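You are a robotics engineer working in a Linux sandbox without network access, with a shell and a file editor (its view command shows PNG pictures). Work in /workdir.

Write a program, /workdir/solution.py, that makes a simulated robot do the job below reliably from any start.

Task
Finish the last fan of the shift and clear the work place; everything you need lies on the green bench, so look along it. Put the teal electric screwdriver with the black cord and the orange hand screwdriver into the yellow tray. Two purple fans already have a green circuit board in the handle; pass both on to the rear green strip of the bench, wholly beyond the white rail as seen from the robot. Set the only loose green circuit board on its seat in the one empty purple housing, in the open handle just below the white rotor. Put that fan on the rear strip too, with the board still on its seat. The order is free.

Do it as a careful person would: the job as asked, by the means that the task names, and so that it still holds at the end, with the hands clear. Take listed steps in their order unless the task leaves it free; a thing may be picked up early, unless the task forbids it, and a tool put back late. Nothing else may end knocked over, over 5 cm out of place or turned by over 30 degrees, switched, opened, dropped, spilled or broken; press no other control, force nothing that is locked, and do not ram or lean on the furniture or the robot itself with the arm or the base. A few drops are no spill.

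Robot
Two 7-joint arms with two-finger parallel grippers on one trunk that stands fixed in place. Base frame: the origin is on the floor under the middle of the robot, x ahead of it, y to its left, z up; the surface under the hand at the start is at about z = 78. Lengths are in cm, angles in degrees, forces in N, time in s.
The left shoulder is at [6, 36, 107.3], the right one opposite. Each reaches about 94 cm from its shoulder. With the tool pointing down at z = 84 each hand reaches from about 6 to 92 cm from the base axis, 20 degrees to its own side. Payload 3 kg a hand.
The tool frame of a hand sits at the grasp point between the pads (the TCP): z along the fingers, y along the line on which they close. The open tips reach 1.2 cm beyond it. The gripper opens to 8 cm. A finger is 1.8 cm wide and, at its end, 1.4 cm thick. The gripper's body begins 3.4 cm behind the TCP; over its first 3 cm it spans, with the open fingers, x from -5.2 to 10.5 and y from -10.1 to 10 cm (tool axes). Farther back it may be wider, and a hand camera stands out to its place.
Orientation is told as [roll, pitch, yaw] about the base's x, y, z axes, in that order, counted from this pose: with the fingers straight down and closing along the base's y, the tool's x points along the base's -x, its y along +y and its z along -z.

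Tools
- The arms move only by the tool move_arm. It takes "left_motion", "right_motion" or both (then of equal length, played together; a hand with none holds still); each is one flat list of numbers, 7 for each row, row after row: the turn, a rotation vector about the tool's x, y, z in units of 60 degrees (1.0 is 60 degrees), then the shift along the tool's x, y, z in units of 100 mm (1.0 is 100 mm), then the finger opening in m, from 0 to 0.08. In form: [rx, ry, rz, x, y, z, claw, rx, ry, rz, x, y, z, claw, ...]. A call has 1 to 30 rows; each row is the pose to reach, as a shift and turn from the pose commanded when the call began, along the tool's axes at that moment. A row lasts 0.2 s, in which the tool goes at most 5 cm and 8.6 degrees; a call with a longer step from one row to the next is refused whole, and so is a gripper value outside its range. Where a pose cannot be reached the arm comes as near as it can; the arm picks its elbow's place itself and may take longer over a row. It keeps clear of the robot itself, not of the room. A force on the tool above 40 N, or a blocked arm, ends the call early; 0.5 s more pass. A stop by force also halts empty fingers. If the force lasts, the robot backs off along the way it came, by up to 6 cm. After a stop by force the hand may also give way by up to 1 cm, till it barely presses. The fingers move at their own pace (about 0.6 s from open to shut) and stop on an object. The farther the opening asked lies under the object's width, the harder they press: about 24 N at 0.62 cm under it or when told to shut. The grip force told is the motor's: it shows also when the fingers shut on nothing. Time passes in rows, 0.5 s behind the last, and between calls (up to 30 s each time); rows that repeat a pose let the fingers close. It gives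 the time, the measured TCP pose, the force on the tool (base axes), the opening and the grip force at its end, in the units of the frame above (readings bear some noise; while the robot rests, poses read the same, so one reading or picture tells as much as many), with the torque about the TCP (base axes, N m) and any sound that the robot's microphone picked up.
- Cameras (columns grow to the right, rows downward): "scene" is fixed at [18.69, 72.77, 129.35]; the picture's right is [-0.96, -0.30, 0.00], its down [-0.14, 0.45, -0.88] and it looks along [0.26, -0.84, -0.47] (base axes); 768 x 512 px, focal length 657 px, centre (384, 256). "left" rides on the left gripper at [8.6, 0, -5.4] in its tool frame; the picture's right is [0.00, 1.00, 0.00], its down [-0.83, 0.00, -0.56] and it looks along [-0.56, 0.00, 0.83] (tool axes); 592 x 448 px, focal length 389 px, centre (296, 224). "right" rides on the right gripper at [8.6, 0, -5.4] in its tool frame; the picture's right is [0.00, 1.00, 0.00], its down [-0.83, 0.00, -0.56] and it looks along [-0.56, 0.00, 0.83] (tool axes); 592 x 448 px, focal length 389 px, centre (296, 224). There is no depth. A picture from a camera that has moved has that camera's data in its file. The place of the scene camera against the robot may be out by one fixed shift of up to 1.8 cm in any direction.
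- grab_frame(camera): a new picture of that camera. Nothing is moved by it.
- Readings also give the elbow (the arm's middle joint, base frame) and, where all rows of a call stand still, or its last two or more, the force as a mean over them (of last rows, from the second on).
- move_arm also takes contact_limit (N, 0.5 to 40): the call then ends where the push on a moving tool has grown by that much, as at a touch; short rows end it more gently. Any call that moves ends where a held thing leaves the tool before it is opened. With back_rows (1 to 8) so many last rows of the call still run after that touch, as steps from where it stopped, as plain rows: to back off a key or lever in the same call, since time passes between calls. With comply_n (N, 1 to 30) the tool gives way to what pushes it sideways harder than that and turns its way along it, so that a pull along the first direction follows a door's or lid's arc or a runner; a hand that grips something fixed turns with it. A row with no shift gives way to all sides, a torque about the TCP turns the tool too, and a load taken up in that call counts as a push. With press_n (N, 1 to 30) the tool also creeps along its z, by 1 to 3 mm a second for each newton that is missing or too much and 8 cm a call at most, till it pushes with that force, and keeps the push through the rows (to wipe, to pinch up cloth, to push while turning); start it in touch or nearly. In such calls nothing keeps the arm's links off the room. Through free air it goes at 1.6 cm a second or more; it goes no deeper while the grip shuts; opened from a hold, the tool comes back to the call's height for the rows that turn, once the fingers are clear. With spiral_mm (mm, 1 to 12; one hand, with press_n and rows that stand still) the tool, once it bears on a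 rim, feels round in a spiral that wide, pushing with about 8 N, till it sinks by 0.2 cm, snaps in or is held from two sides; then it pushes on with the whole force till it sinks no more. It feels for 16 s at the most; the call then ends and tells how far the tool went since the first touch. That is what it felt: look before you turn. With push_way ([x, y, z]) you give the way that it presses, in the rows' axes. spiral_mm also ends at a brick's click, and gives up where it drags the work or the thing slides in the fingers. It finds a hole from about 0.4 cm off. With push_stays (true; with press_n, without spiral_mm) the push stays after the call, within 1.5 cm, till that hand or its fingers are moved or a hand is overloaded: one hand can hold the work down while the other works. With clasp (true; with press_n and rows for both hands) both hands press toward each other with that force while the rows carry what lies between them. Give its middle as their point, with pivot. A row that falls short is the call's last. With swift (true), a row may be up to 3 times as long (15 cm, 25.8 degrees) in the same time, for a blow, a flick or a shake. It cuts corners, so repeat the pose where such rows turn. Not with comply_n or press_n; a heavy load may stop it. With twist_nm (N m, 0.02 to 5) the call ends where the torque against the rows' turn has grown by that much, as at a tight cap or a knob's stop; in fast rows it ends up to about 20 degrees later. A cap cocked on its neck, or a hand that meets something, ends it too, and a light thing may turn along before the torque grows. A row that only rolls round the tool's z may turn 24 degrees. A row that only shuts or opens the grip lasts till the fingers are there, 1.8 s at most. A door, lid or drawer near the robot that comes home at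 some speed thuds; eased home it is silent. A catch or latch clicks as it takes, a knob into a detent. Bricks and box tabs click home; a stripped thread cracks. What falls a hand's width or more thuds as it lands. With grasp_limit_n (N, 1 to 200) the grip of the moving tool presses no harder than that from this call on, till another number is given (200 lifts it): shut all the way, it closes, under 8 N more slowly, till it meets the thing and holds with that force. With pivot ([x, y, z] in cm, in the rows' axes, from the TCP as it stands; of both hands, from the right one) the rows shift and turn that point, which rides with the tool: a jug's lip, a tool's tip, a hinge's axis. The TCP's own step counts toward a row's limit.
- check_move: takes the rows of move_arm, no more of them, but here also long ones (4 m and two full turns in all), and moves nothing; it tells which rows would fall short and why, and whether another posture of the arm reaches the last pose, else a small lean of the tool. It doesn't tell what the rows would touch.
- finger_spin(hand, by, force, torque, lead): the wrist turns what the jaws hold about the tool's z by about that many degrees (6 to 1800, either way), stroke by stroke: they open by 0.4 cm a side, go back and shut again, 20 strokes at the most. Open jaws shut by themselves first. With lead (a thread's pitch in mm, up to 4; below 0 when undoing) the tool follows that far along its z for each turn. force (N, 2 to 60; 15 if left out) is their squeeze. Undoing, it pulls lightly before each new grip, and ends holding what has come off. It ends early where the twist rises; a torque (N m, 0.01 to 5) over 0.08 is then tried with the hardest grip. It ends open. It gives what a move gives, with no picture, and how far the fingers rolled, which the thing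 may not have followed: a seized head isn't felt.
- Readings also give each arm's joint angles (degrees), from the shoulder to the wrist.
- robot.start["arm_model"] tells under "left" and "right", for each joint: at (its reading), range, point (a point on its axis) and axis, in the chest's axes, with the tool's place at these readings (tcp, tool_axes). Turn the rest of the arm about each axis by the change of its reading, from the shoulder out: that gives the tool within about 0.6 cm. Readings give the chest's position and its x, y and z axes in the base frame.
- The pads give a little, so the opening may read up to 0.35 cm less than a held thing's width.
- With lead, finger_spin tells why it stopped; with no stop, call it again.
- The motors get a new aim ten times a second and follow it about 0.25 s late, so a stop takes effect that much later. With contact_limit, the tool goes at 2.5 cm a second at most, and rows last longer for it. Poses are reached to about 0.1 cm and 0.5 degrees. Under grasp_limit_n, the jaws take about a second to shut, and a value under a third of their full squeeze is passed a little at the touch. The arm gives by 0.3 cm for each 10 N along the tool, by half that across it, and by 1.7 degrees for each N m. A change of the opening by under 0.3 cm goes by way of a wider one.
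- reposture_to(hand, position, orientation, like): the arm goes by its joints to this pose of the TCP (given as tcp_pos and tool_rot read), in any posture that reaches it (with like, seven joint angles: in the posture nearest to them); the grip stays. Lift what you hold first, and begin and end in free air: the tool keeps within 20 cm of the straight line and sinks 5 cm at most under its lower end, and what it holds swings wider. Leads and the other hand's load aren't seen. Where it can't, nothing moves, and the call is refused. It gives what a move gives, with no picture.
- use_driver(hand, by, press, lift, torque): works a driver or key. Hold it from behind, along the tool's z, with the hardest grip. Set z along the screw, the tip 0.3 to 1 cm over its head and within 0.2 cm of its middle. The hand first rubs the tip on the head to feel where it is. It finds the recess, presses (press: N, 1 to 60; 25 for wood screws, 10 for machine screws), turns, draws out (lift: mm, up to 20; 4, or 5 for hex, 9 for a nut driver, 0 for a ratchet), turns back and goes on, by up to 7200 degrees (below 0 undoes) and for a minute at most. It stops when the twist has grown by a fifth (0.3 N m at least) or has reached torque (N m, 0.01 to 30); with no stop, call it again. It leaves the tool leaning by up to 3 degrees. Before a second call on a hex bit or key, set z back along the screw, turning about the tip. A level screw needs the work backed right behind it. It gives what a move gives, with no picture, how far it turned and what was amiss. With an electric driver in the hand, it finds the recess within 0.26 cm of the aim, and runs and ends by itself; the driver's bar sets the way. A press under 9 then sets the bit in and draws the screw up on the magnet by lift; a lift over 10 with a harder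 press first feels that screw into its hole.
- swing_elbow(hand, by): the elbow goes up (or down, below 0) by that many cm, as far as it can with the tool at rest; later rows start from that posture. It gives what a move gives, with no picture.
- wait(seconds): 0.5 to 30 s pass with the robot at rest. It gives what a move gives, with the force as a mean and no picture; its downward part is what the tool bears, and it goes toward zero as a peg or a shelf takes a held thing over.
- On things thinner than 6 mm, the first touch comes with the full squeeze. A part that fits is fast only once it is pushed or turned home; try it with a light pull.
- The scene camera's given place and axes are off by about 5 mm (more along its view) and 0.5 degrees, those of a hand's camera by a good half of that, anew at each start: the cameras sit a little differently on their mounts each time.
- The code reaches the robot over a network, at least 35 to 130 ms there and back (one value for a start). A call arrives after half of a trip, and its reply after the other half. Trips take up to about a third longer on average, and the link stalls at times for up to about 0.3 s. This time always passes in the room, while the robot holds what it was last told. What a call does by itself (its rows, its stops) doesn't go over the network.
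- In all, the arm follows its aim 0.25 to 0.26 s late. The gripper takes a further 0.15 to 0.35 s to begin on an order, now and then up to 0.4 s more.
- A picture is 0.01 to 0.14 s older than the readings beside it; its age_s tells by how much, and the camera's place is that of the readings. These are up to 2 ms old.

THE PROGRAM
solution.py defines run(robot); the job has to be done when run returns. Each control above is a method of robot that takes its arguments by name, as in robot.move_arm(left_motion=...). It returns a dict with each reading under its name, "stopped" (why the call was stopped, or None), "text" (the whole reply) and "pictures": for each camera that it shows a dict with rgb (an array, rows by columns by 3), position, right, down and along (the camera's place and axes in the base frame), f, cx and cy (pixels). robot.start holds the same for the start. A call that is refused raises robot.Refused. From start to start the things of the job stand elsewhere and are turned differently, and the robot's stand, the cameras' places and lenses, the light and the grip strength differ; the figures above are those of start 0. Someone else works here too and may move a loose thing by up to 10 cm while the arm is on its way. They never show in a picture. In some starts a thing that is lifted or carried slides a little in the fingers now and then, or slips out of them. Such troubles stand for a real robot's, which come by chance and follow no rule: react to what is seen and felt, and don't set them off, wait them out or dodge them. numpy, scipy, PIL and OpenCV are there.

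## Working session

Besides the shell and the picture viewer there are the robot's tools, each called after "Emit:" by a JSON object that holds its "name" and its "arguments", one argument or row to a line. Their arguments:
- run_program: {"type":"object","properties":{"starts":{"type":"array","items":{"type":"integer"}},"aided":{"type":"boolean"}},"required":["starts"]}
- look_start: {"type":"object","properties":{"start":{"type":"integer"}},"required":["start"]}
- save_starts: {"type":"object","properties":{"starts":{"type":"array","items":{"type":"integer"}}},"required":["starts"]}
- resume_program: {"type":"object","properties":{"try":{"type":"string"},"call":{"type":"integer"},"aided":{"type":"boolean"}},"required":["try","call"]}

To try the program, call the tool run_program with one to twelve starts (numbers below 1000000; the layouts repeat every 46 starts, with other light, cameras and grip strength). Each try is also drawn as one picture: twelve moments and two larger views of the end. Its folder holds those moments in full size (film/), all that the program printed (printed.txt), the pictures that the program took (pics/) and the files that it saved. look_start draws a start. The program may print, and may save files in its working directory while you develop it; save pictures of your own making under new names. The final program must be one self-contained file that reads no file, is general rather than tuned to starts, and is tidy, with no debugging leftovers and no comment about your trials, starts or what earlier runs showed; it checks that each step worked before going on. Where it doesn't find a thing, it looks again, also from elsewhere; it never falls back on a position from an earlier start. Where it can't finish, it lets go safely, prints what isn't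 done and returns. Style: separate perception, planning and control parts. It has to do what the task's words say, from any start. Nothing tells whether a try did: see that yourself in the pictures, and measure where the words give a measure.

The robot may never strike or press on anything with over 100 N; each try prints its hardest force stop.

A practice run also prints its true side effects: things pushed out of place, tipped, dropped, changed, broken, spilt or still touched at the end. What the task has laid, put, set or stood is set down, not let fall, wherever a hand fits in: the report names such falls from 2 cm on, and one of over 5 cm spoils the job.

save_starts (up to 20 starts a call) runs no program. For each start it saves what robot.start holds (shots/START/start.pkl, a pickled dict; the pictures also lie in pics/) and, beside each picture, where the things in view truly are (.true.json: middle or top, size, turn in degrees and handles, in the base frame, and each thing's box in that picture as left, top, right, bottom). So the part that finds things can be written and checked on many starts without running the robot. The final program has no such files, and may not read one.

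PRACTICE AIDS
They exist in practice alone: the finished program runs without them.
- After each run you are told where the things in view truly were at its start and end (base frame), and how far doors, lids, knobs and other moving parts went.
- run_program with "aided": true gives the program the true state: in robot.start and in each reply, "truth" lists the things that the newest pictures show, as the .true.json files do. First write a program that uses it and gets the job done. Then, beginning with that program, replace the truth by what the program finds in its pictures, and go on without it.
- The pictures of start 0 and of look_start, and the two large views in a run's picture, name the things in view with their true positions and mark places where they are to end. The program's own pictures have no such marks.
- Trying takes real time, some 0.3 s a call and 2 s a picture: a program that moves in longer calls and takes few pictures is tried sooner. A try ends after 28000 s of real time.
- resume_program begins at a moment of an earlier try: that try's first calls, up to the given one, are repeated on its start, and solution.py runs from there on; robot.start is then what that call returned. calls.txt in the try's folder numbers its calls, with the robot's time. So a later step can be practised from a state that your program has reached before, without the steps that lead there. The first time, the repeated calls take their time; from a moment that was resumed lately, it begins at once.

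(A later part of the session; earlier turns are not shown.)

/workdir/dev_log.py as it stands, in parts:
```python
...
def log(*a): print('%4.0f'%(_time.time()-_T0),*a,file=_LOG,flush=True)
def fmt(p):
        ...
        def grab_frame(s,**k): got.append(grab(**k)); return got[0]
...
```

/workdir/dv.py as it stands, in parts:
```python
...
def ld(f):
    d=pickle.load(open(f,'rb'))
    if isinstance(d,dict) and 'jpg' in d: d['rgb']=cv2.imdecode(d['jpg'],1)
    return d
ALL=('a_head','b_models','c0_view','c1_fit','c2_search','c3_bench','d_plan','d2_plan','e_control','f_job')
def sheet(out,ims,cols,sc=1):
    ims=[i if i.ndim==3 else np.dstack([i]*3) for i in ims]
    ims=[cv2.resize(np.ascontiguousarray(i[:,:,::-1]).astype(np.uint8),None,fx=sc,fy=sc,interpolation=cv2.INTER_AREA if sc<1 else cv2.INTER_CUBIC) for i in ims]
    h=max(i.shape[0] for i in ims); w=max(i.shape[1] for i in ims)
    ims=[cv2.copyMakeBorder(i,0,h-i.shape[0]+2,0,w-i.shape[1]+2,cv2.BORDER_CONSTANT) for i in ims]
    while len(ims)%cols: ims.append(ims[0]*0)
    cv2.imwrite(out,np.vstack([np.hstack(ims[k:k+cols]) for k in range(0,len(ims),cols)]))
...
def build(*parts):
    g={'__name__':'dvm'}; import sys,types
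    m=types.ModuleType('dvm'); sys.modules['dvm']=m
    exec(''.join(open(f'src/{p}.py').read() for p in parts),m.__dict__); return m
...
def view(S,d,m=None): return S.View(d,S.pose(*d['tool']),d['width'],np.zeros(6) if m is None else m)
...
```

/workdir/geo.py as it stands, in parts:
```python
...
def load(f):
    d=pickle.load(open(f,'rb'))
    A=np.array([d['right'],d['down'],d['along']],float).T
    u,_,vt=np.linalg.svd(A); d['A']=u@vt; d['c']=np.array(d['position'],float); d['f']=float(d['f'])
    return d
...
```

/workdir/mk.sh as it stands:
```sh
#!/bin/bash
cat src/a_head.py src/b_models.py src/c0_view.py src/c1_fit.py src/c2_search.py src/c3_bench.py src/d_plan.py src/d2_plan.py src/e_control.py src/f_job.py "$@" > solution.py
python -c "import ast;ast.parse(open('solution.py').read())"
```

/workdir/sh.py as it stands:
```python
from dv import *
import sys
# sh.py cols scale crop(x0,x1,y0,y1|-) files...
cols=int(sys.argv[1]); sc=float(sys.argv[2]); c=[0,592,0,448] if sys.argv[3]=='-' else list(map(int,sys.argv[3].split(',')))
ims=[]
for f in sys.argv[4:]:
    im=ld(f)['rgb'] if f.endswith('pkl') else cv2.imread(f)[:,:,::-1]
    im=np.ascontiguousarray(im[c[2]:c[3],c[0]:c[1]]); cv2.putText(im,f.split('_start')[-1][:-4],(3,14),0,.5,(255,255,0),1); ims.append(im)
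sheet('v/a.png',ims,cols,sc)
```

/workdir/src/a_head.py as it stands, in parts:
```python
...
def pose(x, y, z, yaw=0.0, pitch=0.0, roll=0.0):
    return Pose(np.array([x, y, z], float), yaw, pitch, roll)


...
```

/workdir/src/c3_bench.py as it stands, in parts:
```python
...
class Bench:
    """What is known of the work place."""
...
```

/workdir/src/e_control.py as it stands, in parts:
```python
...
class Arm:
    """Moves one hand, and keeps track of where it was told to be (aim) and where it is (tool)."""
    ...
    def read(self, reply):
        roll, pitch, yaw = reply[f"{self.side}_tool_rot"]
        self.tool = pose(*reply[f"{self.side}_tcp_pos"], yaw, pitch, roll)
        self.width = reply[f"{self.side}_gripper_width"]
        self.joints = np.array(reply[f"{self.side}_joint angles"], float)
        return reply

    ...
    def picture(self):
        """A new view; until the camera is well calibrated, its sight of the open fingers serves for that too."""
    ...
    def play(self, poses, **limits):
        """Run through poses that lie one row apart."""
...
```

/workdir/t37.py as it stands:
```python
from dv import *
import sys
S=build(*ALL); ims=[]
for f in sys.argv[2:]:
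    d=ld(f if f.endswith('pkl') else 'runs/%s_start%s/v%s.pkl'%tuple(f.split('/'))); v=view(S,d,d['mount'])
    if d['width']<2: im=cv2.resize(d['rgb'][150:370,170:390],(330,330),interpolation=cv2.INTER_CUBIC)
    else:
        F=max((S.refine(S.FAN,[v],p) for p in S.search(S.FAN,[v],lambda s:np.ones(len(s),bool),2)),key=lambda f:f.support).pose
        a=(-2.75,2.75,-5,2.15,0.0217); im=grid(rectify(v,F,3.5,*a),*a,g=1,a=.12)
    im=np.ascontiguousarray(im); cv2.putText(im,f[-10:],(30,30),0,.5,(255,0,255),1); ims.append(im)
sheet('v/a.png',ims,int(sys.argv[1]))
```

```bash
cd /workdir && cat runs/025_start1/log.txt | cut -c1-190 | sed -n 1,110p
```

```text
   0 > pursue  survey of the bench, and with it the whole job 
  85    confirm v7 True fan(41.86 -0.73 78.00|83.0 -0.0 0.0) moved 0.2 0.96
  85    emptiness v7 (41.86 -0.73 78.00|83.0 -0.0 0.0) => 0.61
  91    confirm v8 True fan(63.11 27.97 78.80|-96.2 -0.0 0.0) moved 0.8 0.97
  91    emptiness v8 (63.11 27.97 78.80|-96.2 -0.0 0.0) => -0.24
  96    confirm v9 True fan(63.05 18.70 78.80|-93.2 -0.0 0.0) moved 0.9 0.96
  96    emptiness v9 (63.05 18.70 78.80|-93.2 -0.0 0.0) => -0.17
 101    confirm v10 True circuit board(43.20 8.38 78.44|-77.2 12.0 0.0) moved 0.0 0.99
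 101 > pursue  first finished fan onto the rear strip 
 108    confirm v11 True fan(63.10 27.95 78.80|-96.2 -0.0 0.0) moved 0.0 0.96
 108 > bring  fan(63.10 27.95 78.80|-96.2 -0.0 0.0) left g(0.00 -4.60 3.00|-90.0 -0.0 0.0) -> (81.45 28.03 78.00|-89.8 -0.0 0.0)
 129    still v12 0.91 (-0.07 0.00 0.00|0.5 -0.0 0.0)
 149    carry n 11 z 83.2..83.2 w 4.19
 170    release at (76.93 28.05 80.93|-179.9 0.0 -0.2) w 4.19
 190    confirm v13 True fan(81.57 28.08 78.00|-89.5 -0.0 0.0) moved 0.1 0.96
 190 > pursue  second finished fan onto the rear strip 
 195    confirm v14 True fan(63.07 18.72 78.80|-92.9 -0.0 0.0) moved 0.0 0.93
 195 > bring  fan(63.07 18.72 78.80|-92.9 -0.0 0.0) left g(0.00 -4.60 3.00|-90.0 -0.0 0.0) -> (81.49 16.04 78.00|-89.8 -0.0 0.0)
 207    still v15 0.93 (-0.04 -0.00 0.00|0.1 -0.0 0.0)
 229    carry n 11 z 83.2..83.2 w 4.18
 250    release at (76.79 16.13 81.06|179.9 0.2 0.3) w 4.18
 265    confirm v16 True fan(81.39 16.22 78.00|-88.7 -0.0 0.0) moved 0.2 0.96
 265 > pursue  board onto its seat 
 272    confirm v17 True fan(41.85 -0.75 78.00|83.4 -0.0 0.0) moved 0.0 0.95
 273    board_on_fan v17 fan(41.85 -0.75 78.00|83.4 -0.0 0.0) => None
 287    confirm v18 True circuit board(43.24 8.37 78.44|-77.0 12.0 0.0) moved 0.0 0.99
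 290 > bring  fan(41.85 -0.75 78.00|83.4 -0.0 0.0) right g(0.00 -4.60 3.00|-90.0 -0.0 0.0) -> (41.85 17.25 78.00|53.4 -0.0 0.0)
 299    sag 4.8 left (42.00 58.00 112.00|0.0 -0.0 0.0) [30, -41, -50, 134, -31, 77, -5] [-31, -24, 0, 136, 0, 68, -31]
 309    still v19 0.93 (0.02 -0.05 0.00|-0.3 -0.0 0.0)
 328    carry n 10 z 83.2..83.2 w 4.22
 346    release at (45.43 14.86 80.96|-36.4 0.1 -0.1) w 4.22
 360    confirm v20 True fan(41.73 17.58 78.00|53.7 -0.0 0.0) moved 0.4 0.96
 361    board_on_fan v20 fan(41.73 17.58 78.00|53.7 -0.0 0.0) => None
 365    confirm v21 True circuit board(43.19 8.40 78.44|-77.3 12.0 0.0) moved 0.1 0.99
 389    mount_from_fan [v22 v23 v24 ..4] (41.73 17.58 78.00|53.7 -0.0 0.0) => fit0.96(41.75 17.56 78.00|53.8 0.0 0.0)
 397    confirm v26 True circuit board(43.23 8.38 78.44|-77.3 12.0 0.0) moved 0.0 0.99
 407    sag 4.4 right (42.60 8.24 84.63|-167.3 -0.8 0.0) [-2, 40, 54, 118, -46, 46, -112] [50, 24, 0, 122, 1, 35, -143]
 409    fit_tilted_board [v26 v27 v28] (43.23 8.38 78.44|-77.3 12.0 0.0) => fit0.96(43.23 8.38 78.42|-77.3 12.1 -0.1)
 409 > seat_board  right None
 417    still v29 0.97 (0.01 -0.02 0.00|0.0 -0.0 -0.0)
 448    carry n 34 z 82.1..85.5 w 0.91
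 472    board_in_hand v30 (-1.23 -0.60 1.47|180.0 6.0 -0.0) => (-1.04 -0.58 1.62|179.7 2.9 1.6)
 472    fan_under_hand v30 (41.75 17.56 78.00|53.8 0.0 0.0) => (41.80 17.62 78.04|53.9 0.0 0.0)
 554    board_in_hand v31 (-1.04 -0.58 1.62|179.7 2.9 1.6) => (-1.17 -0.63 1.63|179.8 8.6 -0.6)
 554    fan_under_hand v31 (41.80 17.62 78.04|53.9 0.0 0.0) => (41.88 18.09 77.96|56.9 0.0 0.0)
 576    release at (42.60 16.64 82.98|-123.3 8.7 -1.0) w 0.91
 590    sag 5.1 right (41.01 13.54 89.66|-123.1 34.2 0.0) [-8, 40, 58, 124, -99, 20, -111] [51, 21, 0, 135, -16, -11, -169]
 591    confirm v32 True fan(41.78 18.65 78.00|60.6 -0.0 0.0) moved 0.6 0.94
 592    board_on_fan v32 fan(41.78 18.65 78.00|60.6 -0.0 0.0) => (42.56 18.08 81.51|57.5 0.5 0.9)
 597    sag 4.4 right (41.44 18.72 88.40|150.6 9.2 0.0) [15, 46, 53, 100, -53, 60, -60] [59, 31, 0, 104, -13, 46, -83]
 605    sag 8.9 right (41.93 16.97 88.40|-119.4 9.2 0.0) [34, 29, 23, 114, -18, 31, -173] [56, 26, 0, 115, 2, 30, -186]
 607    fit_tilted_board [v32 v33 v34] (42.56 18.08 81.51|57.5 0.5 0.9) => fit0.88(42.58 18.07 81.51|57.7 0.4 0.6)
 607    seated False (-0.28 -0.20 0.33|-3.0 0.4 0.6)
 607 > seat_board  right True
 610    still v35 0.88 (0.02 0.00 0.00|-0.0 -0.0 0.0)
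 655    board_in_hand v36 (-1.23 -0.60 1.47|180.0 6.0 -0.0) => (-1.13 -0.64 1.62|179.6 7.4 -0.9)
 655    fan_under_hand v36 (41.80 18.64 78.01|60.6 -0.0 0.0) => (41.76 18.70 78.06|59.2 -0.0 0.0)
 679    release at (42.58 17.38 83.04|-121.0 7.5 -0.6) w 0.92
 695    confirm v37 True fan(41.74 19.11 78.00|60.7 -0.0 0.0) moved 0.4 0.98
 696    board_on_fan v37 fan(41.74 19.11 78.00|60.7 -0.0 0.0) => (42.47 18.81 81.24|61.0 0.4 0.2)
 708    fit_tilted_board [v37 v38 v39] (42.47 18.81 81.24|61.0 0.4 0.2) => fit0.87(42.46 18.80 81.17|61.0 0.7 0.7)
 708    seated True (-0.09 -0.02 0.01|0.3 0.7 0.7)
 708 > pursue  last fan onto the rear strip 
 713    confirm v40 True fan(41.74 19.09 78.00|60.7 -0.0 0.0) moved 0.0 0.97
 724 > bring  fan(41.74 19.09 78.00|60.7 -0.0 0.0) left g(0.00 -4.60 3.00|-90.0 -0.0 0.0) -> (80.66 48.03 78.00|60.2 -0.0 0.0)
 749    still v41 0.96 (-0.03 0.02 0.00|0.3 -0.0 0.0)
 766    carry n 27 z 83.2..85.8 w 4.21
 828    release at (84.63 45.76 80.99|-29.5 -0.1 -0.1) w 4.21
 843    confirm v42 True fan(80.68 47.99 78.00|60.6 -0.0 0.0) moved 0.0 0.95
 843 > pursue  hand screwdriver into the tray 
 860    confirm v43 True yellow tray(50.72 -39.59 78.00|89.5 -0.0 0.0) moved 0.8 0.56
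 869    confirm v44 True hand screwdriver(28.16 21.55 78.00|-90.9 -0.0 0.0) moved 0.5 0.80
 869 > bring  hand screwdriver(28.16 21.55 78.00|-90.9 -0.0 0.0) right g(-4.30 0.00 1.90|180.0 -0.0 0.0) -> (53.37 -44.81 78.30|-165.1 -0.0 0.0)
 875    sag 3.6 left (42.00 58.00 112.00|0.0 -0.0 0.0) [25, -37, -48, 134, -27, 75, -8] [-31, -24, 0, 136, 0, 68, -31]
 887    still v45 0.54 (-0.01 0.03 0.00|-0.5 -0.0 0.0)
 904    carry n 41 z 82.1..84.5 w 3.22
 934    release at (57.40 -43.31 80.18|15.1 -0.2 0.2) w 3.22
 947    confirm v46 True yellow tray(50.69 -39.79 78.00|89.2 -0.0 0.0) moved 0.2 0.55
 951    confirm v47 True hand screwdriver(53.20 -44.33 78.00|-168.4 -0.0 0.0) moved 0.6 0.40
 951 > pursue  electric screwdriver into the tray 
 955    confirm v48 True yellow tray(50.71 -39.79 78.00|-90.7 -0.0 0.0) moved 0.0 0.50
 962    confirm v49 True electric screwdriver(29.69 -25.92 78.00|96.5 -0.0 0.0) moved 0.1 0.71
 962 > bring  electric screwdriver(29.69 -25.92 78.00|96.5 -0.0 0.0) left g(-0.75 0.00 1.90|180.0 -0.0 0.0) -> (29.69 -7.92 78.00|96.5 -0.0 0.0)
 968    sag 3.4 right (42.00 -58.00 112.00|0.0 -0.0 0.0) [23, -36, -46, 135, -26, 74, -8] [-31, -24, 0, 136, 0, 68, -31]
 980    still v50 0.47 (-0.08 0.04 0.00|0.5 -0.0 0.0)
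 998    carry n 11 z 82.1..82.1 w 5.04
1018    release at (29.76 -8.77 80.11|-83.4 -0.2 0.1) w 5.03
1034    confirm v51 True yellow tray(50.76 -39.85 78.00|89.5 -0.0 0.0) moved 0.1 0.67
1041    confirm v52 True electric screwdriver(29.71 -8.10 78.00|97.1 -0.0 0.0) moved 0.2 0.70
1041 > bring  electric screwdriver(29.71 -8.10 78.00|97.1 -0.0 0.0) right g(-0.75 0.00 1.90|0.0 -0.0 0.0) -> (48.67 -38.73 78.30|25.5 -0.0 0.0)
1051    sag 5.3 left (42.00 58.00 112.00|0.0 -0.0 0.0) [30, -42, -51, 134, -32, 77, -4] [-31, -24, 0, 136, 0, 68, -31]
1058    still v53 0.41 (0.09 0.07 0.00|0.1 -0.0 0.0)
1078    carry n 20 z 83.5..84.5 w 5.03
1109    release at (48.11 -38.78 80.93|25.8 -0.3 0.0) w 5.03
1125    confirm v54 True yellow tray(50.72 -39.58 78.00|89.1 -0.0 0.0) moved 0.3 0.69
1129    confirm v55 True electric screwdriver(48.69 -38.47 78.00|24.3 -0.0 0.0) moved 0.4 0.51
1129 > pursue  first finished fan onto the rear strip 
1135    sag 5.1 right (42.00 -58.00 112.00|0.0 -0.0 0.0) [31, -41, -51, 134, -32, 78, -4] [-31, -24, 0, 136, 0, 68, -31]
1140    sag 3.1 left (80.23 32.12 89.70|90.5 34.2 0.0) [145, -59, -134, 76, -5, 59, 88] [-4, 49, 0, 73, 38, 66, 68]
1141    confirm v56 True fan(81.58 28.05 78.00|-89.7 -0.0 0.0) moved 0.0 0.96
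1141 > pursue  second finished fan onto the rear strip 
1144    sag 3.2 left (79.99 20.21 89.70|91.3 34.2 0.0) [154, -58, -134, 78, -5, 52, 96] [5, 48, 0, 75, 40, 59, 75]
1146    confirm v57 True fan(81.43 16.23 78.00|-88.6 -0.0 0.0) moved 0.0 0.96
1146 > pursue  board onto its seat 
1152    confirm v58 True fan(80.70 47.99 78.00|60.6 -0.0 0.0) moved 0.0 0.94
1152    board_on_fan v58 fan(80.70 47.99 78.00|60.6 -0.0 0.0) => (81.45 47.70 81.26|59.5 -0.3 0.0)
1167    sag 7.9 left (80.18 47.46 88.14|-169.4 9.2 0.0) [158, -44, -163, 85, -16, 44, -169] [-9, 44, 0, 85, 0, 43, -178]
1174    fit_tilted_board [v58 v59 v60] (81.45 47.70 81.26|59.5 -0.3 0.0) => fit0.87(81.44 47.72 81.23|59.6 0.4 0.6)
1174    seated True (-0.07 -0.03 0.04|-1.1 0.4 0.6)
1174 > pursue  last fan onto the rear strip 
```

View /workdir/runs/025_start1/film.png

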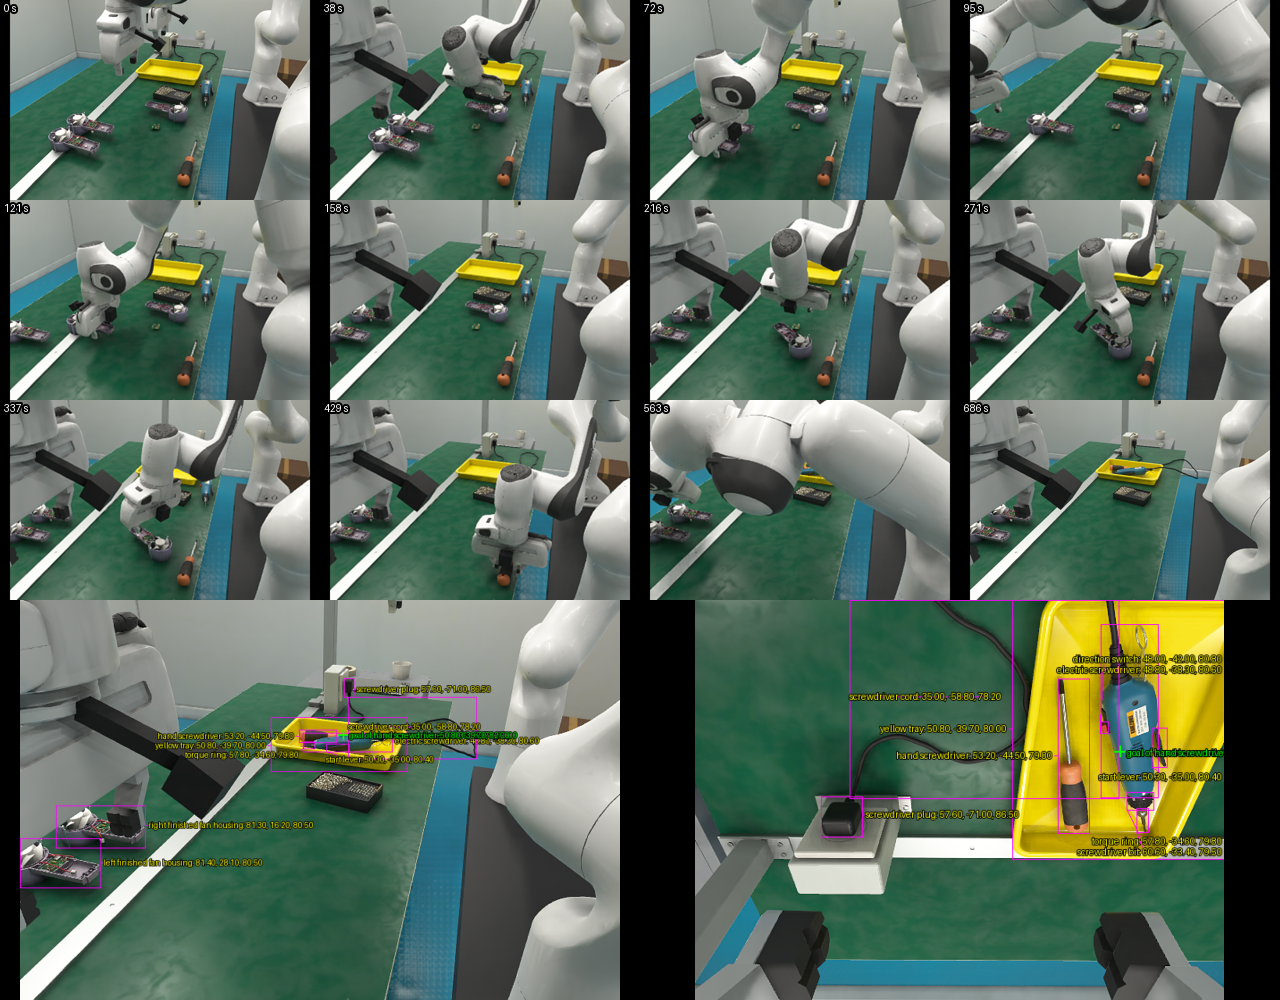

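```bash
cd /workdir && python t37.py 4 025/1/22 025/1/30 025/1/31 025/1/32 025/1/36 025/1/37 025/1/8 025/1/9
```

```text
(no output)
```

View /workdir/v/a.png

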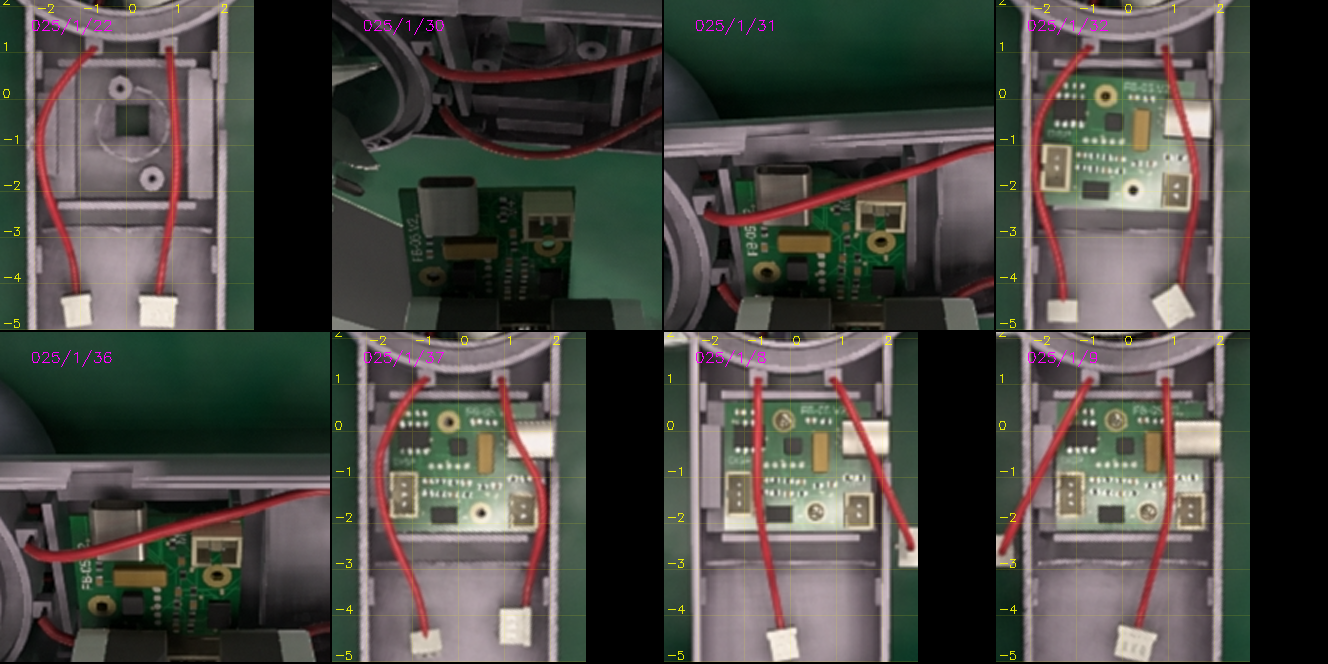

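```bash
cd /workdir && for s in 1 2 3 4 5 6; do echo "== $s"; grep -E "TROUBLE|unwind|Impasse" runs/025_start$s/log.txt | cut -c1-230 | head -24; done
```

```text
== 1
1183    TROUBLE FellShort the left arm fell short (78.28 3.01 97.73|-160.3 33.5 -0.3) [164, -83, -88, 78, -117, 88, -99]
1186 > unwind left (42.00 58.00 112.00|0.0 0.0 0.0)
== 2
== 3
 443    TROUBLE Trouble the held board or the fan under it is not where it should be (30.53 5.88 86.42|87.7 -24.0 -7.6) [40, 13, 8, 150, -48, -10, 10]
 736    TROUBLE Touched stopped in row 10 (left hand): the force on the tool passed its limit at 40 N (the readings are from after the stop); the commanded pose is  (41.08 2.72 84.45|-170.7 -0.2 -0.3) [110, 32, -62, 137, 49, 38, -
 763  ! bring Impasse no hand has a way to move the fan
 939    TROUBLE Slipped stopped in row 4 (left hand): the held thing left the tool; the commanded pose is now the measured one (29.82 -26.76 83.51|-82.7 0.1 0.2) [64, 39, 6, 98, -6, 43, -10]
 957    TROUBLE FellShort the left arm fell short (31.16 -29.67 99.13|174.6 29.3 -1.1) [60, 29, 17, 95, -45, 56, -85]
 961 > unwind left (42.00 58.00 112.00|0.0 0.0 0.0)
 981    TROUBLE FellShort the left arm fell short (31.22 -29.61 98.81|173.7 28.8 -1.2) [50, 31, 29, 95, -51, 59, -83]
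 986 > unwind left (42.00 58.00 112.00|0.0 0.0 0.0)
1005    TROUBLE FellShort the left arm fell short (31.18 -29.65 98.76|173.5 28.6 -1.5) [50, 31, 29, 94, -50, 59, -84]
1010 > unwind left (42.00 58.00 112.00|0.0 0.0 0.0)
1032    TROUBLE FellShort the left arm fell short (31.29 -29.74 99.04|173.8 29.5 -1.3) [50, 31, 30, 94, -52, 60, -83]
1036 > unwind left (42.00 58.00 112.00|0.0 0.0 0.0)
1057    TROUBLE FellShort the left arm fell short (31.02 -29.71 99.12|173.0 28.7 -1.3) [51, 30, 28, 95, -50, 59, -84]
1061 > unwind left (42.00 58.00 112.00|0.0 0.0 0.0)
1081    TROUBLE FellShort the left arm fell short (31.21 -29.50 99.00|175.1 29.4 -1.3) [50, 31, 29, 94, -51, 60, -82]
1085 > unwind left (42.00 58.00 112.00|0.0 0.0 0.0)
1282    TROUBLE FellShort the left arm fell short (31.63 -30.29 99.51|177.0 31.1 -0.6) [48, 34, 34, 92, -56, 64, -79]
1286 > unwind left (42.00 58.00 112.00|0.0 0.0 0.0)
1309    TROUBLE FellShort the left arm fell short (31.23 -29.47 98.89|174.2 29.4 -1.3) [50, 31, 29, 95, -51, 59, -82]
1312 > unwind left (42.00 58.00 112.00|0.0 0.0 0.0)
1333    TROUBLE FellShort the left arm fell short (31.14 -29.37 98.96|174.7 29.0 -1.2) [50, 31, 29, 95, -51, 59, -82]
1337 > unwind left (42.00 58.00 112.00|0.0 0.0 0.0)
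1358    TROUBLE FellShort the left arm fell short (31.38 -29.83 98.76|174.5 29.1 -1.5) [50, 32, 29, 94, -51, 60, -83]
1362 > unwind left (42.00 58.00 112.00|0.0 0.0 0.0)
== 4
== 5
 434    TROUBLE Trouble the held board or the fan under it is not where it should be (46.88 9.66 86.34|45.5 -24.1 -7.6) [44, 25, 0, 125, -50, 9, 49]
 686    TROUBLE FellShort the right arm fell short (40.57 14.25 83.11|59.6 4.9 5.6) [27, 37, 29, 109, -17, 45, 5]
 699 > unwind right (42.00 -58.00 112.00|0.0 0.0 0.0)
 779    TROUBLE Trouble the fingers met 0.0 cm instead of 0.9 cm (40.81 13.66 82.69|59.2 4.8 6.1) [24, 38, 32, 110, -19, 45, 6]
 902    TROUBLE Slipped stopped in row 11 (right hand): the held thing left the tool; the commanded pose is now the measured one (50.41 5.77 84.31|151.7 0.0 -0.5) [3, 38, 42, 112, -37, 43, -85]
== 6
 221    TROUBLE Touched the held thing met something on its way down (77.13 16.00 82.94|-179.8 -0.3 0.0) [19, 51, -5, 76, 5, 53, -166]
 279    TROUBLE Trouble the fan is no longer where it was (56.34 21.57 85.87|155.5 0.0 0.2) [18, 16, -2, 133, 2, 31, -190]
 309    TROUBLE Trouble the fingers met 0.0 cm instead of 4.2 cm (56.11 21.56 81.85|-24.9 0.0 -0.4) [36, 23, -18, 132, 16, 27, -20]
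 339    TROUBLE Trouble the fan is no longer where it was (55.30 19.44 86.35|167.6 -0.1 0.1) [32, 51, 22, 76, -20, 58, -109]
 374    TROUBLE Trouble the fingers met 0.0 cm instead of 4.2 cm (55.23 19.41 81.89|-11.0 -0.1 0.0) [53, 53, -6, 76, 6, 52, 56]
 433    TROUBLE Trouble the fan is no longer where it was (55.24 19.67 85.91|167.1 0.0 0.1) [60, 21, -40, 133, 24, 33, -192]
 862    TROUBLE Trouble the fingers met 0.0 cm instead of 0.9 cm (38.06 5.27 82.90|17.4 13.5 7.0) [81, 27, -31, 125, 38, 47, 4]
1016    TROUBLE Trouble the held board or the fan under it is not where it should be (37.91 4.73 83.19|16.9 9.8 2.5) [75, 23, -24, 128, 27, 41, 14]
1241    TROUBLE Slipped stopped in row 7 (right hand): the held thing left the tool; the commanded pose is now the measured one (35.42 5.11 85.20|32.9 4.0 -2.2) [79, 18, -23, 133, 11, 36, 14]
1299    TROUBLE Trouble the held board or the fan under it is not where it should be (36.17 4.88 86.34|34.1 -23.7 -7.7) [110, 21, -54, 147, -15, 2, 44]
1354    TROUBLE Slipped stopped in row 3 (left hand): the held thing left the tool; the commanded pose is now the measured one (47.24 40.74 82.36|-88.0 -0.4 0.0) [44, 14, -45, 152, 30, 21, -116]
1436    TROUBLE FellShort the right arm fell short (66.19 0.96 103.36|62.3 -0.3 -0.2) [164, -68, -92, 77, -69, 93, -1]
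1439 > unwind right (42.00 -58.00 112.00|0.0 0.0 0.0)
1560    TROUBLE FellShort the left arm fell short (49.28 -9.90 97.10|-64.7 0.0 0.0) [164, -69, -91, 102, -70, 85, 19]
1564 > unwind left (42.00 58.00 112.00|0.0 0.0 0.0)
2564    TROUBLE FellShort the left arm fell short (49.55 4.13 110.96|-15.1 30.3 -0.2) [11, 18, 25, 89, 4, 103, 22]
2569 > unwind left (42.00 58.00 112.00|0.0 0.0 0.0)
```

```bash
cd /workdir && cat t35.py; python - <<'E'
import pickle
d=pickle.load(open('shots/0/start.pkl','rb'))
import numpy as np
m=d['arm_model']['left']
for k,v in m.items(): print(k,np.round(np.array(v),2).tolist())
E
head -12 runs/025_start3/calls.txt | cut -c1-200
```

```text
# planner on true layouts
from dv import *
import json,time,sys
S=build(*ALL); pose=S.pose
def layout(s):
    T={}
    for f in glob.glob(f'shots/{s}/**/*.true.json',recursive=True):
        j=json.load(open(f)); L=j if isinstance(j,list) else j.get('things') or j.get('truth') or list(j.values())[0]
        for o in L: T[o['name']]=o
    P=lambda n,z=78,t=0: pose(*T[n]['centre'][:2],z,T[n]['yaw']+t)
    B=S.Bench(); dx,dy=np.array(T['right finished fan housing']['centre'][:2])-[63,18.7]
    B.rail=pose(67.8+dx,0,78); B.tray.pose=P('yellow tray'); B.screw_box.pose=pose(43.2+dx,-14.9+dy,78,82)
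    B.board.pose=P('circuit board')@S.BOARD.rest; B.drivers[0].pose=P('hand screwdriver'); B.drivers[1].pose=P('electric screwdriver',78,90)
    for f,n,z in zip(B.fans,('left finished','right finished','current'),(78.8,78.8,78)): f.pose=P(n+' fan housing',z)
    B.open_fan=B.fans[2]
    C=B.CELLS; g=(C[...,0]>25.5+dx)&(C[...,0]<97+dx)&(C[...,1]<58+dy)&(C[...,1]>-58+dy)&(np.abs(B.tray.pose.local(C)[...,:2])>[9,14]).any(-1)
    B.free_space=S.ndimage.distance_transform_edt(g); B.top=g*1.0
    st=ld(f'shots/{s}/start.pkl')
    return B,S.Planner({k:S.Kinematics(st,k) for k in ('right','left')},B)
def show(P,th,t):
    if not t: return ' NONE'
    path=P.carry_path(t.side,th,t.grip,th.pose@t.grip.pose,t.goal@t.grip.pose); h=max(p.pos[2] for p in path)-78-t.grip.pose.pos[2]
    th.pose=t.goal; return f" {t.side[0]}({t.goal.pos[0]:.0f},{t.goal.pos[1]:.0f},{t.goal.yaw:.0f})h{h:.1f}t{abs(path[-1].yaw-path[0].yaw):.0f}"
if __name__=='__main__':
  for s in map(int,sys.argv[1:] or range(20)):
    B,P=layout(s); out=f'{s:2d}'; t0=time.time()
    def fan(f):
        o=' | f'
        for k in range(3):
            if B.past_rail(f.discs).min()>1.3: break
            t=P.delivery(f,P.rear_spots(f)); o+=show(P,f,t)
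            if not t: break
        return o
    out+=fan(B.fans[0])+fan(B.fans[1])+' | b'
    for k in range(3):
        sides=P.seating_sides()
        if sides: out+=' '+''.join(x[0] for x in sides); break
        th,t=P.seating_aid(); out+=' '+th.model.name[0]+':'+show(P,th,t)
    B.board.pose=None
    out+=fan(B.fans[2])
    for d in B.drivers:
        out+=' | '+d.model.name[0]
        for k in range(3):
            if B.in_tray(d.discs): break
            t=P.delivery(d,P.tray_spots(d)); out+=show(P,d,t)
            if t is None: break
    print(out,f'{time.time()-t0:.0f}s',flush=True)
at [13.29, -4.94, 5.43, 124.95, 0.54, 59.97, 18.41]
range [[-164.0, 164.0], [-99.0, 99.0], [-164.0, 164.0], [6.0, 174.0], [-164.0, 164.0], [-33.0, 179.0], [-209.0, 119.0]]
point [[6.0, 36.0, 0.0], [6.0, 36.0, 0.0], [3.35, 36.63, 31.48], [11.14, 33.98, 32.19], [46.57, 22.1, 20.11], [46.57, 22.1, 20.11], [54.92, 19.31, 9.41]]
axis [[0.0, 0.0, -1.0], [0.23, 0.97, 0.0], [0.08, -0.02, -1.0], [0.32, 0.95, 0.01], [-0.82, 0.27, 0.5], [0.32, 0.95, -0.0], [0.0, 0.0, 1.0]]
1 2.4 s move_arm
2 2.4 s grab_frame
3 5.4 s move_arm
4 5.5 s grab_frame
5 8.2 s move_arm
6 8.3 s grab_frame
7 11.9 s move_arm
8 14.3 s move_arm
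9 14.4 s grab_frame
10 17.2 s move_arm
11 17.3 s grab_frame
12 19.7 s move_armTraceback (most recent call last):
    return bound(*args, **kwds)
numpy._core._exceptions._UFuncOutputCastingError: Cannot cast ufunc 'multiply' output from dtype('float64') to dtype('bool') with casting rule 'same_kind'

During handling of the above exception, another exception occurred:

Traceback (most recent call last):
  File "<stdin>", line 5, in <module>
numpy._core._exceptions._UFuncOutputCastingError: Cannot cast ufunc 'multiply' output from dtype('float64') to dtype('bool') with casting rule 'same_kind'
```

```bash
cd /workdir && awk '$1>=660 && $1<=770' runs/025_start3/log.txt | cut -c1-260; sed -n 182,196p runs/025_start3/calls.txt; ls runs/025_start3/pics | sed -n 30,50p | tr '\n' ' '
```

```text
 668 > bring  fan(31.56 4.12 78.00|-77.3 -0.0 0.0) left g(0.00 -4.60 3.00|-90.0 -0.0 0.0) -> (81.66 2.01 78.00|-90.0 -0.0 0.0)
 697    sag 3.8 left (27.07 3.11 86.00|-167.3 -0.0 0.0) [152, 27, -86, 154, 51, 35, -146] [57, -1, 0, 158, 0, 23, -110]
 698    still v43 0.89 (-0.03 -0.00 0.00|0.1 -0.0 0.0)
 717    carry n 28 z 83.2..85.8 w 4.19
 736  ! bring Touched stopped in row 10 (left hand): the force on the tool passed its limit at 40 N (the readings are from after the stop); the commanded pose is now the me
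 736    TROUBLE Touched stopped in row 10 (left hand): the force on the tool passed its limit at 40 N (the readings are from after the stop); the commanded pose is  (41.08 2.72 84.45|-170.7 -0.2 -0.3) [110, 32, -62, 137, 49, 38, -161]
 736    carry n 9 z 85.8..85.8 w 0.01
 744    release at (27.07 3.15 81.02|-167.4 0.1 0.2) w 0.01
 750    release at (27.05 3.15 84.00|-167.4 0.0 0.2) w 1.0
 761    sag 14.1 left (31.08 -0.63 89.70|-77.3 34.2 0.0) [97, 20, -39, 124, 1, 73, -21] [60, 16, 0, 123, -10, 74, -12]
 762    confirm v44 True fan(37.39 3.17 78.00|-76.1 -0.0 0.0) moved 5.9 0.94
 763 > bring  fan(37.39 3.17 78.00|-76.1 -0.0 0.0) None
 763  ! bring Impasse no hand has a way to move the fan
 763 > pursue  hand screwdriver into the tray 
182 359.3 s grab_frame
183 361.8 s move_arm
184 362.7 s move_arm
185 363.9 s move_arm
186 365.8 s move_arm
187 367.3 s move_arm
188 368.9 s move_arm
189 371.3 s move_arm
190 372.3 s move_arm
191 374.4 s move_arm
192 376.9 s move_arm
193 378.7 s move_arm
194 380.6 s move_arm
195 382.2 s move_arm
196 384.1 s move_arm
038_left.png 054_left.json 054_left.png 056_left.json 056_left.png 059_left.json 059_left.png 077_left.json 077_left.png 080_left.json 080_left.png 082_left.json 082_left.png 089_right.json 089_right.png 104_right.json 104_right.png 106_right.json 106_right.png 109_right.json 109_right.png 
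```

```bash
cd /workdir && ls runs/025_start3/film; python sh.py 2 1 - runs/025_start3/v43.pkl runs/025_start3/v44.pkl; cat dev_x.py | head -40
```

```text
00_0s.png
01_50s.png
02_85s.png
03_126s.png
04_189s.png
05_268s.png
06_351s.png
07_496s.png
08_698s.png
09_864s.png
10_1011s.png
11_1152s.png
def run(robot):
    job=Job(robot); job.use('right'); arm=job.use('left'); R=job.arms['right']
    rd=Arm.read
    def read(a,r):
        a.q=np.array(r[a.side+'_joint angles']); a.el=r[a.side+'_elbow']; return rd(a,r)
    Arm.read=read
    for p in [(30,-27,85,-83),(30,-4,85,-83),(49,-38,107,141,34),(26,-1,97,-173,34),(42,58,112),(80,30,90,-91,34),(80,14,90,-91,34),(42,58,112),(62,25,112),(77,16,85,180),(80,30,90,-91,34),(40,0,85,-120,24,8),(40,44,116,0,20)]:
        try: arm.travel(pose(*p))
        except Trouble as e: log(e)
        log(p,arm.q.round(),arm.kinematics.inverse(pose(*p)).round(),np.round(arm.el))
```

View /workdir/v/a.png

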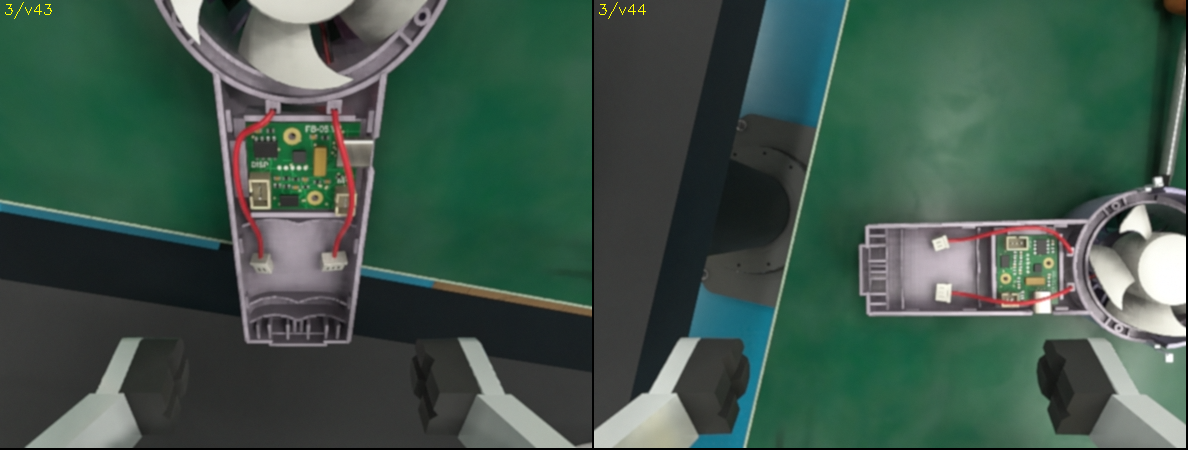

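```bash
cd /workdir && cat > dev_x.py <<'E'
def run(robot):
    arm=Arm(robot,'left'); arm.opening=0.0; log(fmt(arm.tool),arm.width)
    a=arm.aim
    for k in range(1,14):
        x=27.07+1.85*k; z=float(np.interp(x,[27,38,43,60],[83.2,83.2,85.8,85.8]))
        try: arm.play([pose(x,3.11-0.04*k,z,-167.3-0.47*k)])
        except Trouble as e: log('T',e)
        log(k,fmt(arm.tool),arm.width,arm.joints.round().tolist())
        if k%2==1: arm.picture(); robot.grab_frame(camera='scene')
        if arm.width<1: break
E
./mk.sh dev_log.py dev_x.py
```

```text
(no output)
```

Emit:
{"name": "resume_program", "arguments": {
  "try": "025_start3",
  "call": 188
}}

```text
start 3: the program ran to its end; ended at 368 s after 3 calls; force stops 1, the hardest at 41 N; side effects: board tipped; picture: runs/026_start3/film.png
truly, at the start (base frame, cm): electric screwdriver middle [29.8, -25.9, 79.9], turned 7.0 degrees; yellow tray middle [51.9, -39.9, 80.0], turned 171.0 degrees; hand screwdriver middle [42.9, 17.9, 79.5], turned -84.0 degrees; right finished fan housing middle [63.0, 18.7, 81.3], turned -93.0 degrees; rear bench strip top [84.0, 1.0, 78.0], turned -90.0 degrees; left finished fan housing middle [63.0, 28.0, 81.3], turned -96.0 degrees; circuit board middle [53.5, 0.7, 78.4], turned 171.0 degrees; current fan board seat top [34.1, 1.1, 80.8], turned -91.0 degrees; current fan housing middle [34.8, 1.4, 80.5], turned -91.0 degrees; display lead middle [62.0, 26.3, 82.6]; narrow motor plug middle [58.4, 28.6, 81.6], turned 4.0 degrees; motor lead middle [61.4, 28.7, 82.4]; motor lead middle [62.2, 20.5, 82.6]; wide display plug middle [58.3, 18.7, 81.6], turned 57.0 degrees; wide display plug middle [60.3, 25.7, 81.5], turned -96.0 degrees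; display lead middle [61.3, 18.0, 82.4]
truly, at the end (base frame, cm): electric screwdriver middle [29.8, -25.9, 79.9], turned 7.0 degrees; yellow tray middle [51.9, -39.9, 80.0], turned 171.0 degrees; hand screwdriver middle [42.9, 17.9, 79.5], turned -84.0 degrees; right finished fan housing middle [81.6, 16.0, 80.5], turned -90.0 degrees; rear bench strip top [84.0, 1.0, 78.0], turned -90.0 degrees; left finished fan housing middle [81.5, 28.0, 80.5], turned -90.0 degrees; circuit board middle [36.3, 6.1, 78.4], turned -169.0 degrees; current fan board seat top [25.4, 2.7, 80.8], turned -44.0 degrees; current fan housing middle [25.6, 3.4, 80.5], turned -44.0 degrees; display lead middle [25.2, 1.6, 81.6]; motor lead middle [23.5, 3.3, 81.6]; current fan rotor middle [29.0, 6.9, 82.0], turned to 37.9 degrees (shut 0.0, open 360.0); wide display plug middle [22.8, -0.3, 80.8], turned -50.0 degrees; narrow motor plug middle [21.5, 0.9, 80.8], turned 39.0 degrees; screwdriver bit middle [28.6, -13.2, 79.9], turned to -0.0 degrees (shut 0.0, open 360.0); torque ring middle [29.0, -16.2, 79.9], turned to 45.0 degrees (shut 0.0, open 180.0)
truly, parts that move: torque ring turns from 0 (shut) to 180 (open) degrees: 45 at the start, 45 to 45 on the way, 45 at the end; start lever turns from 0 (shut) to 8 (open) degrees: -0 at the start, -0 to -0 on the way, -0 at the end; current fan rotor turns from 0 (shut) to 360 (open) degrees: 0 at the start, -95.6 to 38.5 on the way, 37.9 at the end; left finished fan rotor turns from 0 (shut) to 360 (open) degrees: -0 at the start, -0 to 0.1 on the way, 0.1 at the end; right finished fan rotor turns from 0 (shut) to 360 (open) degrees: -0 at the start, -0 to -0 on the way, -0 at the end; screwdriver bit turns from 0 (shut) to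 360 (open) degrees: -0 at the start, -0 to -0 on the way, -0 at the end
```

```bash
cd /workdir && cat runs/026_start3/log.txt; cat runs/026_start3/printed.txt | head; tail -12 runs/026_start3/calls.txt; diff <(cut -d' ' -f1,2 runs/026_start3/calls.txt) <(cut -d' ' -f1,2 runs/025_start3/calls.txt) | head -8
```

```text
 594 (26.98 3.00 88.35|-167.3 0.1 -0.2) 0.0
 594 T a move was refused: row 1 steps farther than a row can; nothing moved
 594 1 (26.98 3.00 88.35|-167.3 0.1 -0.2) 0.0 [160.0, 27.0, -95.0, 154.0, 47.0, 38.0, -143.0]
179 351.7 s move_arm
180 356.6 s move_arm
181 358.4 s move_arm
182 358.4 s grab_frame
183 360.2 s move_arm
184 361.2 s move_arm
185 362.3 s move_arm
186 364.3 s move_arm
187 365.8 s move_arm
188 367.3 s move_arm
189 367.4 s grab_frame
190 367.6 s grab_frame
5,15c5,15
< 5 8.4
< 6 8.4
< 7 12.1
< 8 14.4
< 9 14.5
< 10 17.3
< 11 17.4
```

View /workdir/runs/026_start3/film.png

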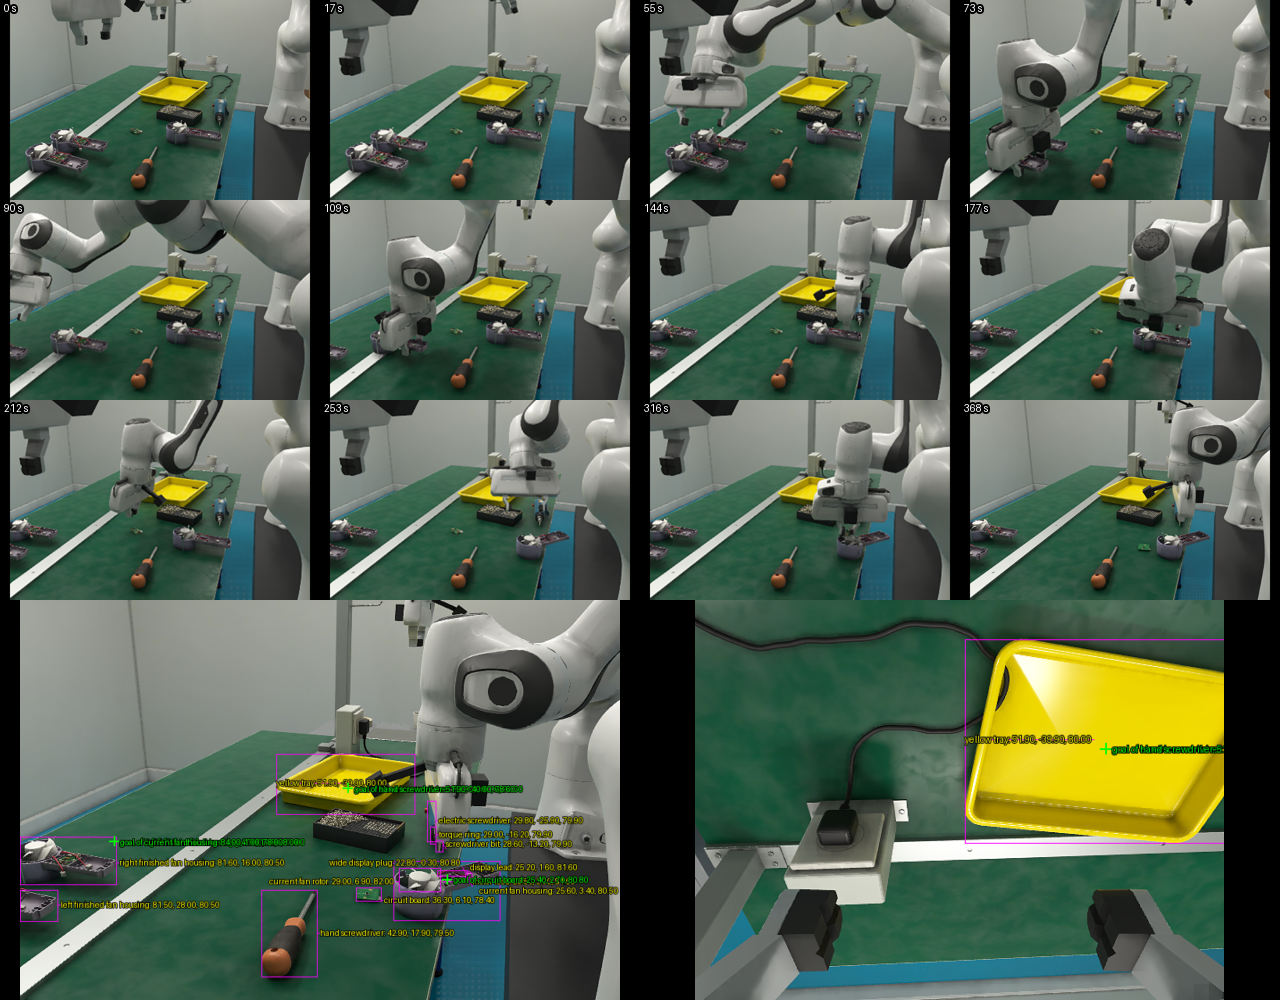

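```bash
cd /workdir && grep -hE "bring  fan" runs/025_start3/log.txt | cut -c1-140 | head -5; for s in 1 2 3 4 5 6; do echo "== $s"; grep -E "confirm" runs/025_start$s/log.txt | awk '{for(i=1;i<=NF;i++) if($i=="moved" && $(i+1)>1.5) print}' | cut -c1-130 | head -12; done
cat > t42.py <<'E'
from dv import *
import sys
S=build(*ALL); ims=[]
for s in range(1,7):
    vs=[(lambda d:view(S,d,d['mount']))(ld(f'runs/025_start{s}/v{k}.pkl')) for k in range(1,7)]
    B=S.Bench(); B.read(vs)
    im=np.dstack([B.top*80,B.green*120+np.clip(B.free_space*30,0,120),(B.free_space>0)*200])
    ims.append(im[::-1,::-1]); print(s,10+np.argmax(B.free_space[:,90:110:5]>0,axis=0),B.rail.pos[0].round(1))
sheet('v/a.png',ims,3,2)
E
python t42.py
```

```text
 113 > bring  fan(63.09 27.97 78.80|-96.1 -0.0 0.0) left g(0.00 -4.60 3.00|-90.0 -0.0 0.0) -> (81.65 28.01 78.00|-90.0 -0.0 0.0)
 185 > bring  fan(63.04 18.75 78.80|-92.8 -0.0 0.0) left g(0.00 -4.60 3.00|-90.0 -0.0 0.0) -> (81.65 16.01 78.00|-90.0 -0.0 0.0)
 259 > bring  fan(34.82 1.40 78.00|-90.9 -0.0 0.0) right g(0.00 -4.60 3.00|-90.0 -0.0 0.0) -> (31.82 4.40 78.00|-90.9 -0.0 0.0)
 668 > bring  fan(31.56 4.12 78.00|-77.3 -0.0 0.0) left g(0.00 -4.60 3.00|-90.0 -0.0 0.0) -> (81.66 2.01 78.00|-90.0 -0.0 0.0)
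 763 > bring  fan(37.39 3.17 78.00|-76.1 -0.0 0.0) None
== 1
== 2
== 3
 762    confirm v44 True fan(37.39 3.17 78.00|-76.1 -0.0 0.0) moved 5.9 0.94
== 4
== 5
 922    confirm v54 True fan(49.98 4.88 78.00|-107.6 -0.0 0.0) moved 4.7 0.59
== 6
 267    confirm v16 True fan(60.46 19.71 78.00|-114.5 -0.0 0.0) moved 2.9 0.50
1 [25 25 25 25] 67.7
2 [30 30 30 30] 72.7
3 [25 24 24 25] 67.9
4 [30 30 30 30] 72.7
5 [31 31 31 31] 72.9
6 [25 25 25 25] 67.8
```

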